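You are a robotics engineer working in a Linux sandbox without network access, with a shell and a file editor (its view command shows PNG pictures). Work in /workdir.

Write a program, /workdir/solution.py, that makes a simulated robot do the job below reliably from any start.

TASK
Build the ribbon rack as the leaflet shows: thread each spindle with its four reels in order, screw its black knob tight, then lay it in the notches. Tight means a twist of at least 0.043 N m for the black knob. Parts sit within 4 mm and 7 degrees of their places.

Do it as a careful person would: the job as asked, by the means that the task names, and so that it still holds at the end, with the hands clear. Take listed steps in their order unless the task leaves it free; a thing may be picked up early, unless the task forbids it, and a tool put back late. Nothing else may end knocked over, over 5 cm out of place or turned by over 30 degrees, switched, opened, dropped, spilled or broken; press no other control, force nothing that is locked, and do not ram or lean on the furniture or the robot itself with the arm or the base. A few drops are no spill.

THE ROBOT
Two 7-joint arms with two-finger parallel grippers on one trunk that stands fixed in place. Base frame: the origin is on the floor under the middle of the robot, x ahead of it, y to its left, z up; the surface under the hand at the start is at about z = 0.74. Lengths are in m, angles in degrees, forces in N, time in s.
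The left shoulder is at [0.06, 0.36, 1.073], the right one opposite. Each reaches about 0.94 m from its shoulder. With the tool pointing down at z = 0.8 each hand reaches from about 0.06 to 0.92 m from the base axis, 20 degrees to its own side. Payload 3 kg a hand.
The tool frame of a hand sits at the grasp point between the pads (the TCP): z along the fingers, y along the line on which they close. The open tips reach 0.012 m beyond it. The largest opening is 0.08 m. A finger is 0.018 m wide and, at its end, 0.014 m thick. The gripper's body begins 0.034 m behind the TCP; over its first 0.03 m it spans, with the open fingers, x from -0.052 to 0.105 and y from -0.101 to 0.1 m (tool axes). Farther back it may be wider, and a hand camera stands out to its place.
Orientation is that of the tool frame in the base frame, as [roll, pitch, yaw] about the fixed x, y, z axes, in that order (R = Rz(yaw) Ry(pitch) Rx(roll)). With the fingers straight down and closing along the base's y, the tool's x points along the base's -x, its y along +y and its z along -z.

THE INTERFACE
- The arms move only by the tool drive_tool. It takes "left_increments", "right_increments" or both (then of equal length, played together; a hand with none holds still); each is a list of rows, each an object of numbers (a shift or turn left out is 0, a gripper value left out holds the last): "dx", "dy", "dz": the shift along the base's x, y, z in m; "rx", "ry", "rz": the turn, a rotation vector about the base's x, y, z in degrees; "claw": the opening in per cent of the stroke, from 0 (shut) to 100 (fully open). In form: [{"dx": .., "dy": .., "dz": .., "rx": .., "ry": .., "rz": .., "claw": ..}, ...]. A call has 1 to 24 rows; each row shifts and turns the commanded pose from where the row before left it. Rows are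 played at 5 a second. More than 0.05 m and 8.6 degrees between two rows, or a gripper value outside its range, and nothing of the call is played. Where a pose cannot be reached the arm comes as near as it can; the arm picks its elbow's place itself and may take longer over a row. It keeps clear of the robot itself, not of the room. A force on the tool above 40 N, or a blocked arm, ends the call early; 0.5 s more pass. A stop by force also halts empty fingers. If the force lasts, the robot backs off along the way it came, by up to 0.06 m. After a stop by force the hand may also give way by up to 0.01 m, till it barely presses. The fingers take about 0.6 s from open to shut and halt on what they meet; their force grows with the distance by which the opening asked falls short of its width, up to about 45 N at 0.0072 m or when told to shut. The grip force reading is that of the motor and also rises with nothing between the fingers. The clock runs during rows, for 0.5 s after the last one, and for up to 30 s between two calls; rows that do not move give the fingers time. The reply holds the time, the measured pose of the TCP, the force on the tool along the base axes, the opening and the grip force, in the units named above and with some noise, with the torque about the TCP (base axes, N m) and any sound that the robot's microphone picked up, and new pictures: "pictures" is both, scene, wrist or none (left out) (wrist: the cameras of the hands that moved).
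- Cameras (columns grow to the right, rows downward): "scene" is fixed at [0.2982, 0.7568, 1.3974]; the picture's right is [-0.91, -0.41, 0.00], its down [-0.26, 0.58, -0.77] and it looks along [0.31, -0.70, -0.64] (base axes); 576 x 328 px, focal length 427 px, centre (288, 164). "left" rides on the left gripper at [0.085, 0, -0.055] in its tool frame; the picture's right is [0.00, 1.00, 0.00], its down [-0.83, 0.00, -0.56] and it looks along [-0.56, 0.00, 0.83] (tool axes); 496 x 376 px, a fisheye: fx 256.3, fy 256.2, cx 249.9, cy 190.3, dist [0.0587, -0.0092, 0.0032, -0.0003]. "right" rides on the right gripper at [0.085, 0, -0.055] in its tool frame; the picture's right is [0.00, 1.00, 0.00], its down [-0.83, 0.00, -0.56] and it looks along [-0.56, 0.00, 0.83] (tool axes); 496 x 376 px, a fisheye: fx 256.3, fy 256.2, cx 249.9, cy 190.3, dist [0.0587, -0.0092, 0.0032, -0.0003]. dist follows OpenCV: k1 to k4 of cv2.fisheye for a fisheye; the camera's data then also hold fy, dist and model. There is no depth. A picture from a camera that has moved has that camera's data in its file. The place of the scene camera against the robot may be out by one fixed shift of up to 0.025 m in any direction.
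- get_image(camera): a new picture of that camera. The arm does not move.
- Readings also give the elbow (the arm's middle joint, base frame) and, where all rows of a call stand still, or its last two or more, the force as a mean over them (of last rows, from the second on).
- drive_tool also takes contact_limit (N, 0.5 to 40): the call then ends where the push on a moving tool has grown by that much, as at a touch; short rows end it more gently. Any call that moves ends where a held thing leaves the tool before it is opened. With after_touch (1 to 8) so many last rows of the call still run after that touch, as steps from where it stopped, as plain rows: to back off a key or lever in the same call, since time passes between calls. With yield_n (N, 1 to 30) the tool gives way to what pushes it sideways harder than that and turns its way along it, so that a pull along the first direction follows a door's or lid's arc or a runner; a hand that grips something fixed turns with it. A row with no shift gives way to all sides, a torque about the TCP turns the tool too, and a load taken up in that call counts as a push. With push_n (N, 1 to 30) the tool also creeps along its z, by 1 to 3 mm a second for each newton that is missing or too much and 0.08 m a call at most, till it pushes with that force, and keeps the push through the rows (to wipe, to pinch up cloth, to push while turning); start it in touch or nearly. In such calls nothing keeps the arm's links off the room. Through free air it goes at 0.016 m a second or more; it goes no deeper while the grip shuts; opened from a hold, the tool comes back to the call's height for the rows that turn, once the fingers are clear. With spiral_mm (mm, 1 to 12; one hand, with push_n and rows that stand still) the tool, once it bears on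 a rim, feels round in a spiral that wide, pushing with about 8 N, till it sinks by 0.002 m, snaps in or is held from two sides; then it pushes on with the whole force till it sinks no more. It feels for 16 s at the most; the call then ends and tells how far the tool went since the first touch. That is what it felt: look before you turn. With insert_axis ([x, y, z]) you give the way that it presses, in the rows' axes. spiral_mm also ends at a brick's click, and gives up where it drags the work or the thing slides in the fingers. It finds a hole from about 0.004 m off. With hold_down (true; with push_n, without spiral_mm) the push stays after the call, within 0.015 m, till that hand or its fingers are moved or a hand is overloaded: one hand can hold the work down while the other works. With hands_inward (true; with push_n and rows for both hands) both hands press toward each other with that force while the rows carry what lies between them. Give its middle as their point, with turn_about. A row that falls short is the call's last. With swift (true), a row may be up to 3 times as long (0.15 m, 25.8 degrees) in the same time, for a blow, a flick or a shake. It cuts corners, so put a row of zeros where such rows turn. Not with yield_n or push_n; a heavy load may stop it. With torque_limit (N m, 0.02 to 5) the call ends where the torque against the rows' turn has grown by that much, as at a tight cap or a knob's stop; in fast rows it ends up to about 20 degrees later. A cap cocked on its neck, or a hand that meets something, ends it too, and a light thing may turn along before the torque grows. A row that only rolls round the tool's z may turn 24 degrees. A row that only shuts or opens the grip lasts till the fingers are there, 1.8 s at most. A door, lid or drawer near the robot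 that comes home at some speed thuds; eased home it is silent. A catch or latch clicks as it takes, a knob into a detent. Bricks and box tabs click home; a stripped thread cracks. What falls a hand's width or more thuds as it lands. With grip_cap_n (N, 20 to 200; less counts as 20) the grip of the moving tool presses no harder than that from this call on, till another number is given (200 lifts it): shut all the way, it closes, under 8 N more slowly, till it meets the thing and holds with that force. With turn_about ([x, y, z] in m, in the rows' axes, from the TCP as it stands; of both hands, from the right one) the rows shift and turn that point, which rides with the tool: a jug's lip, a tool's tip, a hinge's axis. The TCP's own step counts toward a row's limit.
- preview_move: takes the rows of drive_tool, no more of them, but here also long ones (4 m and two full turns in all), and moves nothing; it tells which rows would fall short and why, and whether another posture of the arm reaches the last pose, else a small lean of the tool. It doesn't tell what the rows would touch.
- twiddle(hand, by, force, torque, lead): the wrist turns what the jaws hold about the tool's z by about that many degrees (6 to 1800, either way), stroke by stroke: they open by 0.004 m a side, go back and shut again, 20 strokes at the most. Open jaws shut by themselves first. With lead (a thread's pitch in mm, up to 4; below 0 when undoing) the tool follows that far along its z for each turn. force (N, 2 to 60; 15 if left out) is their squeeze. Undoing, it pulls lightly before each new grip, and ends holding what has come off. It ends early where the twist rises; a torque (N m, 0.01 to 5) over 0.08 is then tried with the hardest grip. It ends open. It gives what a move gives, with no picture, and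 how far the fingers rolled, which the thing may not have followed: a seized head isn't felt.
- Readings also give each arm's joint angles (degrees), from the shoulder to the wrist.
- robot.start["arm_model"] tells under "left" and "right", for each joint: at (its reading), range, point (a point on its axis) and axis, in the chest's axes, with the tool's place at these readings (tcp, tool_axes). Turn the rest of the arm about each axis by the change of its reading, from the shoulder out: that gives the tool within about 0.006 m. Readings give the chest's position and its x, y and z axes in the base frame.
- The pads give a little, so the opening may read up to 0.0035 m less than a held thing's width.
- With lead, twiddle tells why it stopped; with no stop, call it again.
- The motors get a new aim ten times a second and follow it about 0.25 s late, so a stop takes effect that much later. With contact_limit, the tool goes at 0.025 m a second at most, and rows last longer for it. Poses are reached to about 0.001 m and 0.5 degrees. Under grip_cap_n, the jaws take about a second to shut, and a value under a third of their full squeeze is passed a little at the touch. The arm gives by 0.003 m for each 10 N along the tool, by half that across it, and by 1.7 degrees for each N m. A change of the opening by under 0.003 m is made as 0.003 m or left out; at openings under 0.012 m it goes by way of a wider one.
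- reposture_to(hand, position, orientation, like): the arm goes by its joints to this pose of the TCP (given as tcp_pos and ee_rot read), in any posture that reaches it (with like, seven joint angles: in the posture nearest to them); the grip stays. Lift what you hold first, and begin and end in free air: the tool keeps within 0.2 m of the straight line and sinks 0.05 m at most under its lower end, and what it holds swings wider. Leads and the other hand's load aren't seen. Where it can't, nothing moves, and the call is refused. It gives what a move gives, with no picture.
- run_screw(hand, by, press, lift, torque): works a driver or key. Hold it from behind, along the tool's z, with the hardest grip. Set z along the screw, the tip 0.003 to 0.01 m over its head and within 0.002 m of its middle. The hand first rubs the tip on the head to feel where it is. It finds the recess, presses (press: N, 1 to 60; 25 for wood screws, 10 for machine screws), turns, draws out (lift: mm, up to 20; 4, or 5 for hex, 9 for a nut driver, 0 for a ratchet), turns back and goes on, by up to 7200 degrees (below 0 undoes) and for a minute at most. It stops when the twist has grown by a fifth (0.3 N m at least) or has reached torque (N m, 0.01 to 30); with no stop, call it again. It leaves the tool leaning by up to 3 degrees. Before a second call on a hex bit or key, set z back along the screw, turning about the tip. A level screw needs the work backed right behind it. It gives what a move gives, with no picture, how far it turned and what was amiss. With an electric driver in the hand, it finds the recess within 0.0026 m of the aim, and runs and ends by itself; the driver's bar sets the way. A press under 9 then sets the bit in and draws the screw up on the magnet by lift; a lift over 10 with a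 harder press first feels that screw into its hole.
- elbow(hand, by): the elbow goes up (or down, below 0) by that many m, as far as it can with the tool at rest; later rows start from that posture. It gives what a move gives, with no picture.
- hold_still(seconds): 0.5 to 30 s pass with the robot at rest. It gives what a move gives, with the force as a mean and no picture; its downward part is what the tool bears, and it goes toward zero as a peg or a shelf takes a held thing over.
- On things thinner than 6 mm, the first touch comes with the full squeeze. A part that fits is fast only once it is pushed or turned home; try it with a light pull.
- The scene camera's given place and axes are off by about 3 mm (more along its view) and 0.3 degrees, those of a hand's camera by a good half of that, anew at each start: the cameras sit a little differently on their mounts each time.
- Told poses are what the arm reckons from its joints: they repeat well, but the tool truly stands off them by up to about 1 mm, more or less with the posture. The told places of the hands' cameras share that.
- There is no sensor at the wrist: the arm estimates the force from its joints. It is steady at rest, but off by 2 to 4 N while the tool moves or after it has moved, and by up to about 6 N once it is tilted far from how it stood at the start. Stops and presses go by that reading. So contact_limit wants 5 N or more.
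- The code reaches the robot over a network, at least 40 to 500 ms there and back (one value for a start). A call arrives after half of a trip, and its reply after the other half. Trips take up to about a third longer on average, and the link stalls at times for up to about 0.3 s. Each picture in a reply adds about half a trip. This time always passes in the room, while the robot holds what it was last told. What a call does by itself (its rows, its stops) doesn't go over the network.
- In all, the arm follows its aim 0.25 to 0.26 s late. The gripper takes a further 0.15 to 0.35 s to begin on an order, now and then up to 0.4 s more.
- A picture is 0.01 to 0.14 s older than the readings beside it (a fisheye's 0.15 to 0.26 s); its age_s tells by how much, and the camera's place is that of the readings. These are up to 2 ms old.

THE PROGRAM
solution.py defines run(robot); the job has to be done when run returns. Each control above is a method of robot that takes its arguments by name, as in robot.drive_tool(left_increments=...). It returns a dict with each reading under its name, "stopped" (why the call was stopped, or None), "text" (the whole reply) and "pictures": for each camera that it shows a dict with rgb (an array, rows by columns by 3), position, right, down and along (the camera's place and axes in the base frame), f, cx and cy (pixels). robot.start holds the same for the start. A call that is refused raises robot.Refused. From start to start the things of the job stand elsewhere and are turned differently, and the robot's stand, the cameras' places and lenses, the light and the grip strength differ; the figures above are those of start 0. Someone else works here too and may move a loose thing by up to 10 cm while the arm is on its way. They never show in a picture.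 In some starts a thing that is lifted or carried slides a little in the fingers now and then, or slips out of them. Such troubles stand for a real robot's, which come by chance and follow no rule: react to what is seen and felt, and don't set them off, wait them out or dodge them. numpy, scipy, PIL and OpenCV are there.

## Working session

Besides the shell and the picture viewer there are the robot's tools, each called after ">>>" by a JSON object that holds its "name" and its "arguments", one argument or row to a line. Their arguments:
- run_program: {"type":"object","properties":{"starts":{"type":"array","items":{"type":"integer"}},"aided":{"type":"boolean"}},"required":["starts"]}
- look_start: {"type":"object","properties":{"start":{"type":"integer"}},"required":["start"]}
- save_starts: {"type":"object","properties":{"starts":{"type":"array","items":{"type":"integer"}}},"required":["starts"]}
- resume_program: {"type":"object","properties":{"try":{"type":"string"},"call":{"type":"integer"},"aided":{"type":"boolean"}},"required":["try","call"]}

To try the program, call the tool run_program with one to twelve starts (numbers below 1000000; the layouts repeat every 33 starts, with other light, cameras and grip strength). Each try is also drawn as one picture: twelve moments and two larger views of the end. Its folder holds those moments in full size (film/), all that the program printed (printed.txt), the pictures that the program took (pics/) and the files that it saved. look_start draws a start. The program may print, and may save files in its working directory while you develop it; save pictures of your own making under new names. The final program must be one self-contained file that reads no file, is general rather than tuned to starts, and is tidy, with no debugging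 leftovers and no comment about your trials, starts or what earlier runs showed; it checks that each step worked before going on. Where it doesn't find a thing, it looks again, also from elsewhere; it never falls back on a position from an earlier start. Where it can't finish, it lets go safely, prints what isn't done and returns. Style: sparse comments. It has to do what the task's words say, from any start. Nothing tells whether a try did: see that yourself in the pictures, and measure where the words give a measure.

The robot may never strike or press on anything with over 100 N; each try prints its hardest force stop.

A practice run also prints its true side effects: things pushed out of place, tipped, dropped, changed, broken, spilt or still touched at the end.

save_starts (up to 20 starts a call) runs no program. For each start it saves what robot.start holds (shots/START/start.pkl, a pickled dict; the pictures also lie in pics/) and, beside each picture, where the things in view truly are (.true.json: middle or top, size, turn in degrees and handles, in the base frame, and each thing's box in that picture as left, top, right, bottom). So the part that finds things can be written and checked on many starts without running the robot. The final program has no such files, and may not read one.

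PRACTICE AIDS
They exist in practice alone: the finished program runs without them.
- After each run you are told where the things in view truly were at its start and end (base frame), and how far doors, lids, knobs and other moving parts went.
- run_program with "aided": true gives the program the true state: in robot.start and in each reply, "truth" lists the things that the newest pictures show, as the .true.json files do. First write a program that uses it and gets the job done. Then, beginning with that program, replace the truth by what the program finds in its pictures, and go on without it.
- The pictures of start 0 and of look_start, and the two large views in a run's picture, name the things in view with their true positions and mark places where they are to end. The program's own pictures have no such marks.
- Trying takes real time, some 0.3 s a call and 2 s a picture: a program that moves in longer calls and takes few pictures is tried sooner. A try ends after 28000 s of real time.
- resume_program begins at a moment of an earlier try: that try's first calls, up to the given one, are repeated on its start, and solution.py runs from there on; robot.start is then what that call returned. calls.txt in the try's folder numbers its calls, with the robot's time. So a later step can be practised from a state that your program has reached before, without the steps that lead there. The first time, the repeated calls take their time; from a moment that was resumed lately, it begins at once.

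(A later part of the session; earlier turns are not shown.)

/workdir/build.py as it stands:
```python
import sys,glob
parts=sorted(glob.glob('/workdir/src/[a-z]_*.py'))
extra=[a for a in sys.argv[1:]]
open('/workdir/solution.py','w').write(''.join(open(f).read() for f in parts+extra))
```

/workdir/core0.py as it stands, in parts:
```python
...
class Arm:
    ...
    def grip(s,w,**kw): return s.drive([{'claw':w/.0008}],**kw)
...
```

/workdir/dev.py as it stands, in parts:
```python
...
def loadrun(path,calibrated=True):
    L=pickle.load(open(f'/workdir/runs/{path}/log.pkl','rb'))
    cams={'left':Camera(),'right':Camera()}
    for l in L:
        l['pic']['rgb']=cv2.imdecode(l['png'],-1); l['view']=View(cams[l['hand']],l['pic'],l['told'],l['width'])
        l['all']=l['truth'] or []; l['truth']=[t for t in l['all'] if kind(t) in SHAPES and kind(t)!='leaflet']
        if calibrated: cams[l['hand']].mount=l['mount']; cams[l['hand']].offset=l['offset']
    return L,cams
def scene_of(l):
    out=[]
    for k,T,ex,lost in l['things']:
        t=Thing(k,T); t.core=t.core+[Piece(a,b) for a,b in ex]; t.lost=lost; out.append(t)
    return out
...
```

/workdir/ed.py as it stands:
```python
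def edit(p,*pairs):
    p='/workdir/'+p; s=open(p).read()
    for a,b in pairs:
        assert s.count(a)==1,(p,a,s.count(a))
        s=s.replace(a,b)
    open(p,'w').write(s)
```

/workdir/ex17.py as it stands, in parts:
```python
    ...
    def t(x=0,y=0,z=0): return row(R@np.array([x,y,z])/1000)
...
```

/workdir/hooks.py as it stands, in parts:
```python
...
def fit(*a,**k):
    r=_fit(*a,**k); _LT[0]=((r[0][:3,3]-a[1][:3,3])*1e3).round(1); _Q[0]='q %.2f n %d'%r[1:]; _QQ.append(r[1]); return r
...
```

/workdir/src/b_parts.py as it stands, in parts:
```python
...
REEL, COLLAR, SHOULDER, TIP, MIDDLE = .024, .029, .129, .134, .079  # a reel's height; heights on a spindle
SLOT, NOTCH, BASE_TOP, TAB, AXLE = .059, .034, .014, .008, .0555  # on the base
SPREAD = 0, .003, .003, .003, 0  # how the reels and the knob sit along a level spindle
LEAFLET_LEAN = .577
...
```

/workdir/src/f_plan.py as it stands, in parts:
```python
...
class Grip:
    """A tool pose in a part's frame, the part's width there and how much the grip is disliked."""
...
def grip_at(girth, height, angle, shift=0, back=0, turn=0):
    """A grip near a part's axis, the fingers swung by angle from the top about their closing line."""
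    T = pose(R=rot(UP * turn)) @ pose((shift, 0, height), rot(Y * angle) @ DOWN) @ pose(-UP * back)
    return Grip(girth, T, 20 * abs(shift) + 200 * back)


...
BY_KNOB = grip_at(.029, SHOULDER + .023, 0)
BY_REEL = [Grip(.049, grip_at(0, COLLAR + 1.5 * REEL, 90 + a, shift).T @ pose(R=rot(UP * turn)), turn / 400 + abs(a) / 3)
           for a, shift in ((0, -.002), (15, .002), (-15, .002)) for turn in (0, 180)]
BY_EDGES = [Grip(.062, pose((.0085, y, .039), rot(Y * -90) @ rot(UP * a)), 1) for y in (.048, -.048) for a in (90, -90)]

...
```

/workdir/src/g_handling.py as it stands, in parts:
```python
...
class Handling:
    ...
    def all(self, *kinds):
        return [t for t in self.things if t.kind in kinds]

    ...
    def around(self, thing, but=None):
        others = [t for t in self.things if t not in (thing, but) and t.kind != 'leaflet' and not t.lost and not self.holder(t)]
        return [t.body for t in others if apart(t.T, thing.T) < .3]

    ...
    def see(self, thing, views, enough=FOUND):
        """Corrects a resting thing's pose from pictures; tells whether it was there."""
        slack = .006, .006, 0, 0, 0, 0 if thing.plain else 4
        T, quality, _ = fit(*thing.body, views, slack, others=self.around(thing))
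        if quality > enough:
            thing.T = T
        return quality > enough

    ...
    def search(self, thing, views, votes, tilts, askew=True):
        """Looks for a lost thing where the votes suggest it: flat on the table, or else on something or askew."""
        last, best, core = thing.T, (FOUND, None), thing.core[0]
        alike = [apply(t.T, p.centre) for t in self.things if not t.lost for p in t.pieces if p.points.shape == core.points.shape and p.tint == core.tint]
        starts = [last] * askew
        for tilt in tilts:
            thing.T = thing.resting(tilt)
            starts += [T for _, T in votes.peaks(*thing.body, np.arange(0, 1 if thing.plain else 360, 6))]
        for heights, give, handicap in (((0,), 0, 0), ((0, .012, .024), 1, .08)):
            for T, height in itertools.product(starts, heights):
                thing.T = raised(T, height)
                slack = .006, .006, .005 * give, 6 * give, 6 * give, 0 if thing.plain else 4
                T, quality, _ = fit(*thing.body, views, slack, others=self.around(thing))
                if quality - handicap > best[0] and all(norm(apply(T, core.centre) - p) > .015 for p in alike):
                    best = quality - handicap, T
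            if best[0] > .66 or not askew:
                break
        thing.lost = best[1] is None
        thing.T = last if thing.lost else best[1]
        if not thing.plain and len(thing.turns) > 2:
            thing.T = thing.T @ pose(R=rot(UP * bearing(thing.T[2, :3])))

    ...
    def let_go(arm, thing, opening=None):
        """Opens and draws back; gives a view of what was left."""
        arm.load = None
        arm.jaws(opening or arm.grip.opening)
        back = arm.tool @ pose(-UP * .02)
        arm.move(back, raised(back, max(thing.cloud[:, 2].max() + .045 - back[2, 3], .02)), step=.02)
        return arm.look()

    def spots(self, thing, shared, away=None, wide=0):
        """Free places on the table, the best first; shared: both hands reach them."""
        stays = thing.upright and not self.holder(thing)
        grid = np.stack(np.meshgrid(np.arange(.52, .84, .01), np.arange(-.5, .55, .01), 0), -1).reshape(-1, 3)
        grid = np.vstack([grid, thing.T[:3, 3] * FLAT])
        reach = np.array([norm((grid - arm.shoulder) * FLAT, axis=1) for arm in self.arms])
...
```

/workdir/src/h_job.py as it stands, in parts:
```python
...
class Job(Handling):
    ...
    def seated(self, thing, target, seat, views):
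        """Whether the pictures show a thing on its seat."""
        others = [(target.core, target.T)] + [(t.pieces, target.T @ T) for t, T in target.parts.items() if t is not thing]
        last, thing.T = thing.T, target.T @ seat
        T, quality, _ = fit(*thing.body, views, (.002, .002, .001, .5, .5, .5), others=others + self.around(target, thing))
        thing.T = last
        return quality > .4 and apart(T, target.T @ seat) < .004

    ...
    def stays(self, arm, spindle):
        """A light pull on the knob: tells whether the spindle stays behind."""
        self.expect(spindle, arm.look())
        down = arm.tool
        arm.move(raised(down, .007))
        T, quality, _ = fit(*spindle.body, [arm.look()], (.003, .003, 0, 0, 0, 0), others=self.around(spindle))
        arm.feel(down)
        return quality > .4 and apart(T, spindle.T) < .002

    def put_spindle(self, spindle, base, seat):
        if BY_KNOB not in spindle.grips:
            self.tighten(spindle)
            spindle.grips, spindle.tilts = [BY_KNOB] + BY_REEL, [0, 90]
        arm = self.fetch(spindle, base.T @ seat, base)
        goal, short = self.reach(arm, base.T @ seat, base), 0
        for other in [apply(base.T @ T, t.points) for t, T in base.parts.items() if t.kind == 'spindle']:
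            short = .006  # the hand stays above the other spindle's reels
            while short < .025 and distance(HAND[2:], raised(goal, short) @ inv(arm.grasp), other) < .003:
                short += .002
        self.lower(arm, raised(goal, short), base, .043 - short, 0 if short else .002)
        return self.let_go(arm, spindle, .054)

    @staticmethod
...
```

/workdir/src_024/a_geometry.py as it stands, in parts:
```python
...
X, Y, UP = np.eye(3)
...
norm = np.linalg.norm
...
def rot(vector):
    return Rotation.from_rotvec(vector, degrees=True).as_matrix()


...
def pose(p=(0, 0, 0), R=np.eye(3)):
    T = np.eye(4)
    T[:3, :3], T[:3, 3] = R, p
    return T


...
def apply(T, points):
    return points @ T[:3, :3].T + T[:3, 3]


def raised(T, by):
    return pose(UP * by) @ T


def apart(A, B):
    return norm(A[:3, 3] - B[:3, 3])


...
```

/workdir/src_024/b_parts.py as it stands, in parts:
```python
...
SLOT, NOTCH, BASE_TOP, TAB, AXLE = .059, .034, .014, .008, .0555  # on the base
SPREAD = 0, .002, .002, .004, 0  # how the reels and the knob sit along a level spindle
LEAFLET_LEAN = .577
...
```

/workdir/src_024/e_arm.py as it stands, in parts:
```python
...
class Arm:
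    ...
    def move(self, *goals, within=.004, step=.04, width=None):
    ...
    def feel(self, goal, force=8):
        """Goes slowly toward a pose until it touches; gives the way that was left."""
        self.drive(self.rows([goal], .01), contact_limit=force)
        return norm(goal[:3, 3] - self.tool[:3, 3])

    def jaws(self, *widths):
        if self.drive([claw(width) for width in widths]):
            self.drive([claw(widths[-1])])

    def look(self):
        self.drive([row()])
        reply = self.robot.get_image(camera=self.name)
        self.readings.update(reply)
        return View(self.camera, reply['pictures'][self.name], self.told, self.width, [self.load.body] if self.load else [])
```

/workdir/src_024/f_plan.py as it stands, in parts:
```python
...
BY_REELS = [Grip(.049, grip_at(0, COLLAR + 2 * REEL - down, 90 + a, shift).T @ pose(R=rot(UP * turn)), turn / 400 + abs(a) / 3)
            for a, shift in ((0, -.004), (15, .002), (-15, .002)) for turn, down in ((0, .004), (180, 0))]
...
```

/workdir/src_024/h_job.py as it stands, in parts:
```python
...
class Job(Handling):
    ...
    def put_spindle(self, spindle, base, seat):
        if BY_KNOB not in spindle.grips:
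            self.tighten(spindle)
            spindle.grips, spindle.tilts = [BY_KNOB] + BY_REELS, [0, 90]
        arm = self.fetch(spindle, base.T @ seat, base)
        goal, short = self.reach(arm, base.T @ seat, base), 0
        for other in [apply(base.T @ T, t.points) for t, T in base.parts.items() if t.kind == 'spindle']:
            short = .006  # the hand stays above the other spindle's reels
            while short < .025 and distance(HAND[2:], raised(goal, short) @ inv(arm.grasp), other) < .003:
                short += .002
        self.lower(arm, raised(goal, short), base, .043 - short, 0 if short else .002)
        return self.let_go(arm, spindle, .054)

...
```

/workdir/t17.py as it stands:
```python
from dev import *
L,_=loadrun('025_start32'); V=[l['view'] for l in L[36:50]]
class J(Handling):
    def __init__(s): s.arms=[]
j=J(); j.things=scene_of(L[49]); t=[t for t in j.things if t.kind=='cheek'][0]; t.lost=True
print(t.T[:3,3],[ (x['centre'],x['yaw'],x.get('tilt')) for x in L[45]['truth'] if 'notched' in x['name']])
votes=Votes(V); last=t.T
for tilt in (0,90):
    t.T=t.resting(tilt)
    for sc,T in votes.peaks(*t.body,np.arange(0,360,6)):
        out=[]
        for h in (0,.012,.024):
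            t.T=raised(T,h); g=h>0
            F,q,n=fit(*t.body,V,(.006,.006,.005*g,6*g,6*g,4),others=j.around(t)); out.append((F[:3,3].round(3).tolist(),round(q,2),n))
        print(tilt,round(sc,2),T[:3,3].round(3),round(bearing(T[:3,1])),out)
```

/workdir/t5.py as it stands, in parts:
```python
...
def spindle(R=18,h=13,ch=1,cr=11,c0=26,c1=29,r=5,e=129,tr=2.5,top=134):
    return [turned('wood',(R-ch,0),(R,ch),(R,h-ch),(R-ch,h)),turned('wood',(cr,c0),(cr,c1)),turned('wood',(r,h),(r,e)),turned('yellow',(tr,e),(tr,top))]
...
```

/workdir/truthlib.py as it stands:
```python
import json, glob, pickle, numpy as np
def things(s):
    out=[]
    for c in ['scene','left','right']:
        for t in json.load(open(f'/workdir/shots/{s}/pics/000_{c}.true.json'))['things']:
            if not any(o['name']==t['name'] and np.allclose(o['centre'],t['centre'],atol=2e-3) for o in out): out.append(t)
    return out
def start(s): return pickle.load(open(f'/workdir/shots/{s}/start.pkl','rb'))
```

```bash
cd /workdir && cat > /tmp/e1.py <<'EOF'
from ed import edit
edit('src/h_job.py',
("""        T, quality, _ = fit(*spindle.body, [arm.look()], (.003, .003, 0, 0, 0, 0), others=self.around(spindle))
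        arm.feel(down)
        return quality > .4 and apart(T, spindle.T) < .002
""","""        T, quality, _ = fit(spindle.pieces, raised(spindle.T, .0035), [arm.look()], (.001, .001, .005, 0, 0, 0), others=self.around(spindle))
        arm.feel(down)
        return quality > .4 and T[2, 3] - spindle.T[2, 3] < .003
"""),
("[BY_KNOB] + BY_REEL,","[BY_KNOB] + BY_REELS,"),
("""        return self.let_go(arm, spindle, .054)
""","""        arm.load = None
        arm.jaws(.055)
        arm.move(raised(arm.tool, max(.013 - short, .004)), step=.02)
        for _ in range(8):  # a reel that clings to a finger is kept over the notches until it is down
            view = arm.look()
            self.see(base, [view])
            if self.seated(spindle, base, seat, [view]):
                break
            arm.rest(20)
        return self.let_go(arm, spindle, .055)
"""))
edit('src/e_arm.py',
("""    def look(self):""","""    def rest(self, seconds):
        self.readings.update(self.robot.hold_still(seconds=seconds))

    def look(self):"""))
edit('src/f_plan.py',
("""BY_REEL = [Grip(.049, grip_at(0, COLLAR + 1.5 * REEL, 90 + a, shift).T @ pose(R=rot(UP * turn)), turn / 400 + abs(a) / 3)
           for a, shift in ((0, -.002), (15, .002), (-15, .002)) for turn in (0, 180)]
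""","""BY_REELS = [Grip(.049, grip_at(0, COLLAR + 2 * REEL, 90 + a, shift=.006).T @ pose(R=rot(UP * turn)), turn / 400 + abs(a) / 20)
            for a in (0, 15, -15) for turn in (0, 180)]
"""))
edit('src/b_parts.py',("SPREAD = 0, .003, .003, .003, 0 ","SPREAD = 0, .002, .002, .004, 0 "))
edit('src/g_handling.py',
("""        for heights, give, handicap in (((0,), 0, 0), ((0, .012, .024), 1, .08)):
            for T, height in itertools.product(starts, heights):
                thing.T = raised(T, height)
                slack = .006, .006, .005 * give, 6 * give, 6 * give, 0 if thing.plain else 4
                T, quality, _ = fit(*thing.body, views, slack, others=self.around(thing))
                if quality - handicap > best[0] and all(norm(apply(T, core.centre) - p) > .015 for p in alike):
                    best = quality - handicap, T
            if best[0] > .66 or not askew:
                break
""","""        for (height, loose), T in itertools.product([(0, False)] + [(0, True), (.012, True), (.024, True)] * askew, starts):
            thing.T = raised(T, height)
            slack = .006, .006, .005 * loose, 6 * loose, 6 * loose, 0 if thing.plain else 4
            T, quality, _ = fit(*thing.body, views, slack, others=self.around(thing))
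            if quality - .08 * loose > best[0] and all(norm(apply(T, core.centre) - p) > .015 for p in alike):
                best = quality - .08 * loose, T
"""))
EOF
PYTHONPATH=. python3 /tmp/e1.py && python3 build.py hooks.py && cat dev.py && cat >> t17.py <<'EOF'
import time; t0=time.time(); t.T=last; j.search(t,V,votes,t.tilts); print(t.lost,t.T[:3,3],t.T[2,2],time.time()-t0)
EOF
python3 t17.py | tail -3
cat > t19.py <<'EOF'
from dev import *
for s in (25,26,27,29,30):
    L,_=loadrun(f'025_start{s}')
    for i,l in enumerate(L):
        if l['tag'].endswith('stays') and L[i-1]['tag'].endswith('stays'):
            sp=min([t for t in scene_of(l) if t.kind=='spindle'],key=lambda t:apart(t.T,l['told']))
            o=[]
            for v in (L[i-1]['view'],l['view']):
                T,q,n=fit(sp.pieces,raised(sp.T,.0035),[v],(.001,.001,.005,0,0,0)); o.append((round((T[2,3]-sp.T[2,3])*1e3,1),round(q,2)))
            print(s,i,o)
EOF
python3 t19.py
```

```text
import glob, pickle, sys, time
exec(''.join(open(f).read() for f in sorted(glob.glob('/workdir/src/[a-z]_*.py'))))
from sheet import sheet
np.set_printoptions(precision=4,suppress=True,linewidth=160)
def kind(t):
    w=t['name'].split()
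    return w[0] if w[-1]=='reel' else w[-1]
def tpose(t): return pose([*t['centre'][:2],t['foot_top_z'][0]],rot([0,0,t['yaw']]))
def load13(s):
    L=[l for l in pickle.load(open(f'/workdir/runs/013_start{s}/log.pkl','rb')) if 'pic' in l]
    for l in L: l['truth']=[t for t in l['truth'] if kind(t) in SHAPES and kind(t)!='leaflet']
    cams={'left':Camera(),'right':Camera()}
    for l in L: l['view']=View(cams[l['hand']],l['pic'],pose(l['p'],l['R']),l['width'])
    return L,cams
def draw(view,bodies,scale=2,crop=None,reach=3,others=()):
    im=cv2.resize(np.uint8(view.rgb),None,fx=scale,fy=scale,interpolation=cv2.INTER_CUBIC)
    allp=[]
    for k,(pieces,T) in enumerate(bodies):
        P,N,I,O=view.outline(pieces,T,[b for j,b in enumerate(bodies) if j!=k]+list(others))
        if not len(P): continue
        px=view.project(apply(T,P)); sh,pl=view.edges(px,N,I,reach); allp.append(px)
        for p,n,s,q in zip(px,N,sh,pl):
            a=((p+.5)*scale-.5); b=((p+n*s+.5)*scale-.5)
            cv2.circle(im,tuple(int(x*16) for x in a),12,(0,255,0) if q>.2 else (255,0,255),-1,cv2.LINE_AA,4)
            if q>.2: cv2.line(im,tuple(int(x*16) for x in a),tuple(int(x*16) for x in b),(255,0,0),1,cv2.LINE_AA,4)
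    if crop and allp:
        c=np.vstack(allp); c=(c.min(0)+c.max(0))/2*scale
        im=cv2.getRectSubPix(im,(crop,crop),(float(round(c[0]))+.5*(1-crop%2),float(round(c[1]))+.5*(1-crop%2)))
    return im
def cal13(s):
    L,cams=load13(s); M=pickle.load(open('/workdir/mounts13.pkl','rb'))
    for h in cams: cams[h].mount=M[s,h][0]; cams[h].offset=UP*M[s,h][1]
    return L,cams
def loadrun(path,calibrated=True):
    L=pickle.load(open(f'/workdir/runs/{path}/log.pkl','rb'))
    cams={'left':Camera(),'right':Camera()}
    for l in L:
        l['pic']['rgb']=cv2.imdecode(l['png'],-1); l['view']=View(cams[l['hand']],l['pic'],l['told'],l['width'])
        l['all']=l['truth'] or []; l['truth']=[t for t in l['all'] if kind(t) in SHAPES and kind(t)!='leaflet']
        if calibrated: cams[l['hand']].mount=l['mount']; cams[l['hand']].offset=l['offset']
    return L,cams
def scene_of(l):
    out=[]
    for k,T,ex,lost in l['things']:
        t=Thing(k,T); t.core=t.core+[Piece(a,b) for a,b in ex]; t.lost=lost; out.append(t)
    return out
def show(path,nums,kinds,scale=2,crop=None,cols=3):
    L,_=loadrun(path); ims=[]
    for n in nums:
        l=L[n]; S=[t for t in scene_of(l) if t.kind in kinds and norm(t.T[:2,3]-l['told'][:2,3])<.15]
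        ims.append(draw(l['view'],[t.body for t in S],scale,crop))
    sheet(ims,'/workdir/v/a.png',cols,[f'{n} {L[n]["tag"]}' for n in nums])
90 0.33 [0.628 0.029 0.744] 180 [([0.633, 0.023, 0.744], np.float64(0.11), 434), ([0.623, 0.038, 0.759], np.float64(0.16), 988), ([0.624, 0.041, 0.763], np.float64(0.17), 949)]
90 0.31 [ 0.648 -0.033  0.744] -6 [([0.647, -0.025, 0.744], np.float64(0.73), 124), ([0.642, -0.029, 0.772], np.float64(0.13), 1397), ([0.643, -0.03, 0.774], np.float64(0.13), 1428)]
False [ 0.6325 -0.0546  0.7539] 0.9999933806752953 4.401919841766357
25 121 [(np.float64(0.0), np.float64(0.63)), (np.float64(7.1), np.float64(0.62))]
25 166 [(np.float64(0.6), np.float64(0.65)), (np.float64(7.2), np.float64(0.65))]
26 103 [(np.float64(0.6), np.float64(0.62)), (np.float64(6.3), np.float64(0.62))]
26 148 [(np.float64(1.7), np.float64(0.68)), (np.float64(8.5), np.float64(0.68))]
27 89 [(np.float64(-0.2), np.float64(0.68)), (np.float64(6.1), np.float64(0.67))]
27 134 [(np.float64(0.9), np.float64(0.59)), (np.float64(7.2), np.float64(0.61))]
29 121 [(np.float64(0.8), np.float64(0.68)), (np.float64(6.5), np.float64(0.69))]
30 136 [(np.float64(0.8), np.float64(0.61)), (np.float64(6.5), np.float64(0.62))]
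30 181 [(np.float64(0.4), np.float64(0.67)), (np.float64(7.0), np.float64(0.65))]
```

```bash
cd /workdir && sed -i 's/return quality > .4 and T\[2, 3\] - spindle.T\[2, 3\] < .003/return quality > .4 and T[2, 3] - spindle.T[2, 3] < .004/' src/h_job.py && python3 build.py hooks.py && cat t9s.sh && timeout 560 bash t9s.sh 1 | tail -15
```

```text
(timeout 570 python3 t9.py $1 0 > /tmp/a0.txt 2>&1 &  timeout 570 python3 t9.py $1 1 > /tmp/a1.txt 2>&1; wait); cat /tmp/a0.txt /tmp/a1.txt | sort -n | python3 -c "
import sys,re
for l in sys.stdin:
    w=l.split(); print(*w[:2],[w[i+1] for i in range(len(w)-1) if w[i]=='pass' and w[i+1][0]=='@'], [x for x in w if '!' in x or 'Trouble' in x], len([x for x in w if x[0]=='>']),end=' | ')"
[] [] 0 | [] [] 0 | [] [] 0 | [] [] 0 | ~~~~~~~^^ [] [] 0 | ~~~~~~~^^ [] [] 0 | try: J.build() [] [] 0 | try: J.build() [] [] 0 | File "/workdir/t9.py", [] [] 0 | File "/workdir/t9.py", [] [] 0 | File "<string>", [] [] 0 | File "<string>", [] [] 0 | File "<string>", [] [] 0 | File "<string>", [] [] 0 | File "<string>", [] [] 0 | File "<string>", [] [] 0 | File "<string>", [] [] 0 | File "<string>", [] [] 0 | File "<string>", [] [] 0 | File "<string>", [] [] 0 | AttributeError: 'R' [] [] 0 | AttributeError: 'R' [] [] 0 | AttributeError: 'R' [] [] 0 | AttributeError: 'R' [] [] 0 | During handling [] [] 0 | During handling [] [] 0 | Traceback (most [] [] 0 | Traceback (most [] [] 0 | Traceback (most [] [] 0 | Traceback (most [] [] 0 | 
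```

```bash
cd /workdir && cat t9.py; tail -5 /tmp/a0.txt
```

```text
from dev import *
from truthlib import things, start
class R: pass
class Sim(Job):
    def take_stock(self): pass
    def tag(self,arm,thing,T,grip,but):
        y,l=yaw_and_lean(T[:3,:3]); gap=room(arm,T[None],grip.opening,self.obstacles(thing,but))[0]
        return arm.name[0].upper()+(f'/{norm(l):.0f}°' if norm(l)>1 else '')+(f'({gap*1e3:.0f})' if gap<.01 else '')+(f'[{grip.cost:.1f}]' if grip.cost>.01 else '')
    def pick(self,arm,thing,grip):
        self.log.append(thing.kind[:4]+self.tag(arm,thing,thing.T@grip.T,grip,None)); arm.load,arm.grasp,arm.grip=thing,inv(grip.T),grip
    def hand_over(self,giver,tool,grip):
        t=self.other(giver); t.load,t.grasp,t.grip=giver.load,inv(grip.T),grip; giver.load=None; self.log.append('pass')
    def lower(self,arm,goal,target,*a):
        arm.load.T=goal; g=self.tag(arm,arm.load,goal@inv(arm.grasp),arm.grip,target)
        if not target: self.log.append('>%.2f,%.2f'%tuple(goal[:2,3]))
        if len(g)>1 : self.log.append('@'+g)
        if not np.isfinite(arm.strain(goal@inv(arm.grasp))): self.log.append('!!STRAIN')
    def hover(self,*a): pass
    def descend(self,*a): return True
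    def stays(self,*a): return False
    def let_go(self,arm,*a): arm.load=None
    def expect(self,*a): pass
    def see(self,*a): return True
    def stroke(self,*a): pass
    def tighten(self,sp): pass
    def inspect(self): pass
    def draw_back(self): raise KeyError('recover')
    def seated(self,*a): return True
Arm.look=lambda s:None
def make(s,rng):
    r=R(); r.start=start(s); J=Sim(r); J.log=[]
    TT=[t for t in things(s) if kind(t) in SHAPES and kind(t) not in('leaflet','block')]
    J.things=[Thing(kind(t),tpose(t)) for t in TT]
    if len(J.things)!=15: print(s,'only',len(J.things)); return None
    ck=J.all('cheek'); J.things.append(Thing('block',pose((ck[0].T[:3,3]+ck[1].T[:3,3])*FLAT/2+UP*TABLE,ck[0].T[:3,:3])))
    for _ in range(999):
        lf=Thing('leaflet',pose((.895+rng.uniform(-.015,.03),rng.uniform(-.07,.17),TABLE),rot(UP*rng.uniform(-13,13))))
        if cKDTree(lf.cloud*FLAT).query(J.obstacles()*FLAT)[0].min()>.012: break
    J.things.append(lf); return J
if __name__=='__main__':
    rng=np.random.default_rng(int(sys.argv[1]))
    for s in range(int(sys.argv[2]),33,2):
        J=make(s,rng); t0=time.time()
        if not J: continue
        try: J.build()
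        except KeyError as e: J.log.append('!!'+str(e))
        print(s,'%.0fs'%(time.time()-t0),' '.join(J.log),flush=True)
  File "<string>", line 1143, in build
  File "<string>", line 1303, in put_spindle
  File "<string>", line 611, in jaws
  File "<string>", line 557, in drive
AttributeError: 'R' object has no attribute 'Refused'
```

```bash
cd /workdir && cat > /tmp/e1.py <<'EOF'
from ed import edit
edit('src/h_job.py',
("""        arm.load = None
        arm.jaws(.055)
        arm.move(raised(arm.tool, max(.013 - short, .004)), step=.02)
        for _ in range(8):  # a reel that clings to a finger is kept over the notches until it is down
            view = arm.look()
            self.see(base, [view])
            if self.seated(spindle, base, seat, [view]):
                break
            arm.rest(20)
        return self.let_go(arm, spindle, .055)
""","""        self.release(arm, base, seat, max(.013 - short, .004))
        return self.let_go(arm, spindle, arm.width)

    def release(self, arm, base, seat, rise):
        \"\"\"Opens and rises a little; a spindle that clings to a finger is kept over its notches until it is down.\"\"\"
        spindle, arm.load = arm.load, None
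        arm.jaws(arm.grip.girth + .006)
        arm.move(raised(arm.tool, rise), step=.02)
        for _ in range(8):
            view = arm.look()
            self.see(base, [view])
            if self.seated(spindle, base, seat, [view]):
                break
            arm.rest(20)
"""))
edit('t9.py',("    def let_go(self,arm,*a): arm.load=None\n","    def let_go(self,arm,*a): arm.load=None\n    def release(self,*a): pass\n"))
EOF
PYTHONPATH=. python3 /tmp/e1.py && python3 build.py hooks.py && timeout 560 bash t9s.sh 1 | tail -15
```

```text
0 4s ['@L[0.5]', '@L[0.5]'] [] 2 | 1 3s ['@R[0.5]', '@R[0.5]'] [] 2 | 2 2s ['@R[0.5]', '@R[0.5]'] [] 1 | 3 4s ['@L[0.5]', '@L[0.5]'] [] 3 | 4 4s ['@L[0.5]', '@L[0.5]'] [] 2 | 5 3s ['@R[0.5]', '@R[0.5]'] [] 2 | 6 2s ['@L[0.5]', '@L[0.5]'] [] 1 | 7 3s ['@L[0.5]', '@L[0.5]'] [] 2 | 8 3s ['@L[0.5]', '@L[0.5]'] [] 2 | 9 4s ['@L[0.5]', '@L[0.5]'] [] 1 | 10 7s ['@L[0.5]', '@L[0.5]'] [] 2 | 11 3s ['@L[0.5]', '@L[0.5]'] [] 2 | 12 5s ['@L[0.5]', '@L[0.5]'] [] 2 | 13 5s ['@R[0.5]', '@R[0.5]'] [] 2 | 14 4s ['@L[0.5]', '@L[0.5]'] [] 2 | 15 4s ['@L/15°[1.2]', '@L[0.5]'] [] 2 | 16 4s ['@L[0.5]', '@L[0.5]'] [] 2 | 17 5s ['@L[0.5]', '@L[0.5]'] [] 1 | 18 3s ['@L[0.5]', '@L[0.5]'] [] 2 | 19 3s ['@L[0.5]', '@L[0.5]'] [] 1 | 20 3s ['@L[0.5]', '@L[0.5]'] [] 2 | 21 3s ['@L[0.5]', '@L[0.5]'] [] 2 | 22 12s ['@L[0.5]', '@L[0.5]'] [] 3 | 23 5s ['@R/20°[0.5]', '@R[0.5]'] [] 3 | 24 7s ['@R[0.5]', '@R[0.5]'] [] 3 | 25 4s ['@L[0.5]', '@L[0.5]'] [] 2 | 26 5s ['@L[0.5]', '@R[0.5]'] [] 2 | 27 4s ['@L[0.5]', '@L[0.5]'] [] 2 | 28 3s ['@R[0.5]', '@R[0.5]'] [] 2 | 29 3s ['@R[0.5]', '@R[0.5]'] [] 2 | 30 5s ['@L[0.5]', '@L[0.5]'] [] 2 | 31 3s ['@L[0.5]', '@L[0.5]'] [] 2 | 32 3s ['@L[0.5]', '@L[0.5]'] [] 2 | 
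```

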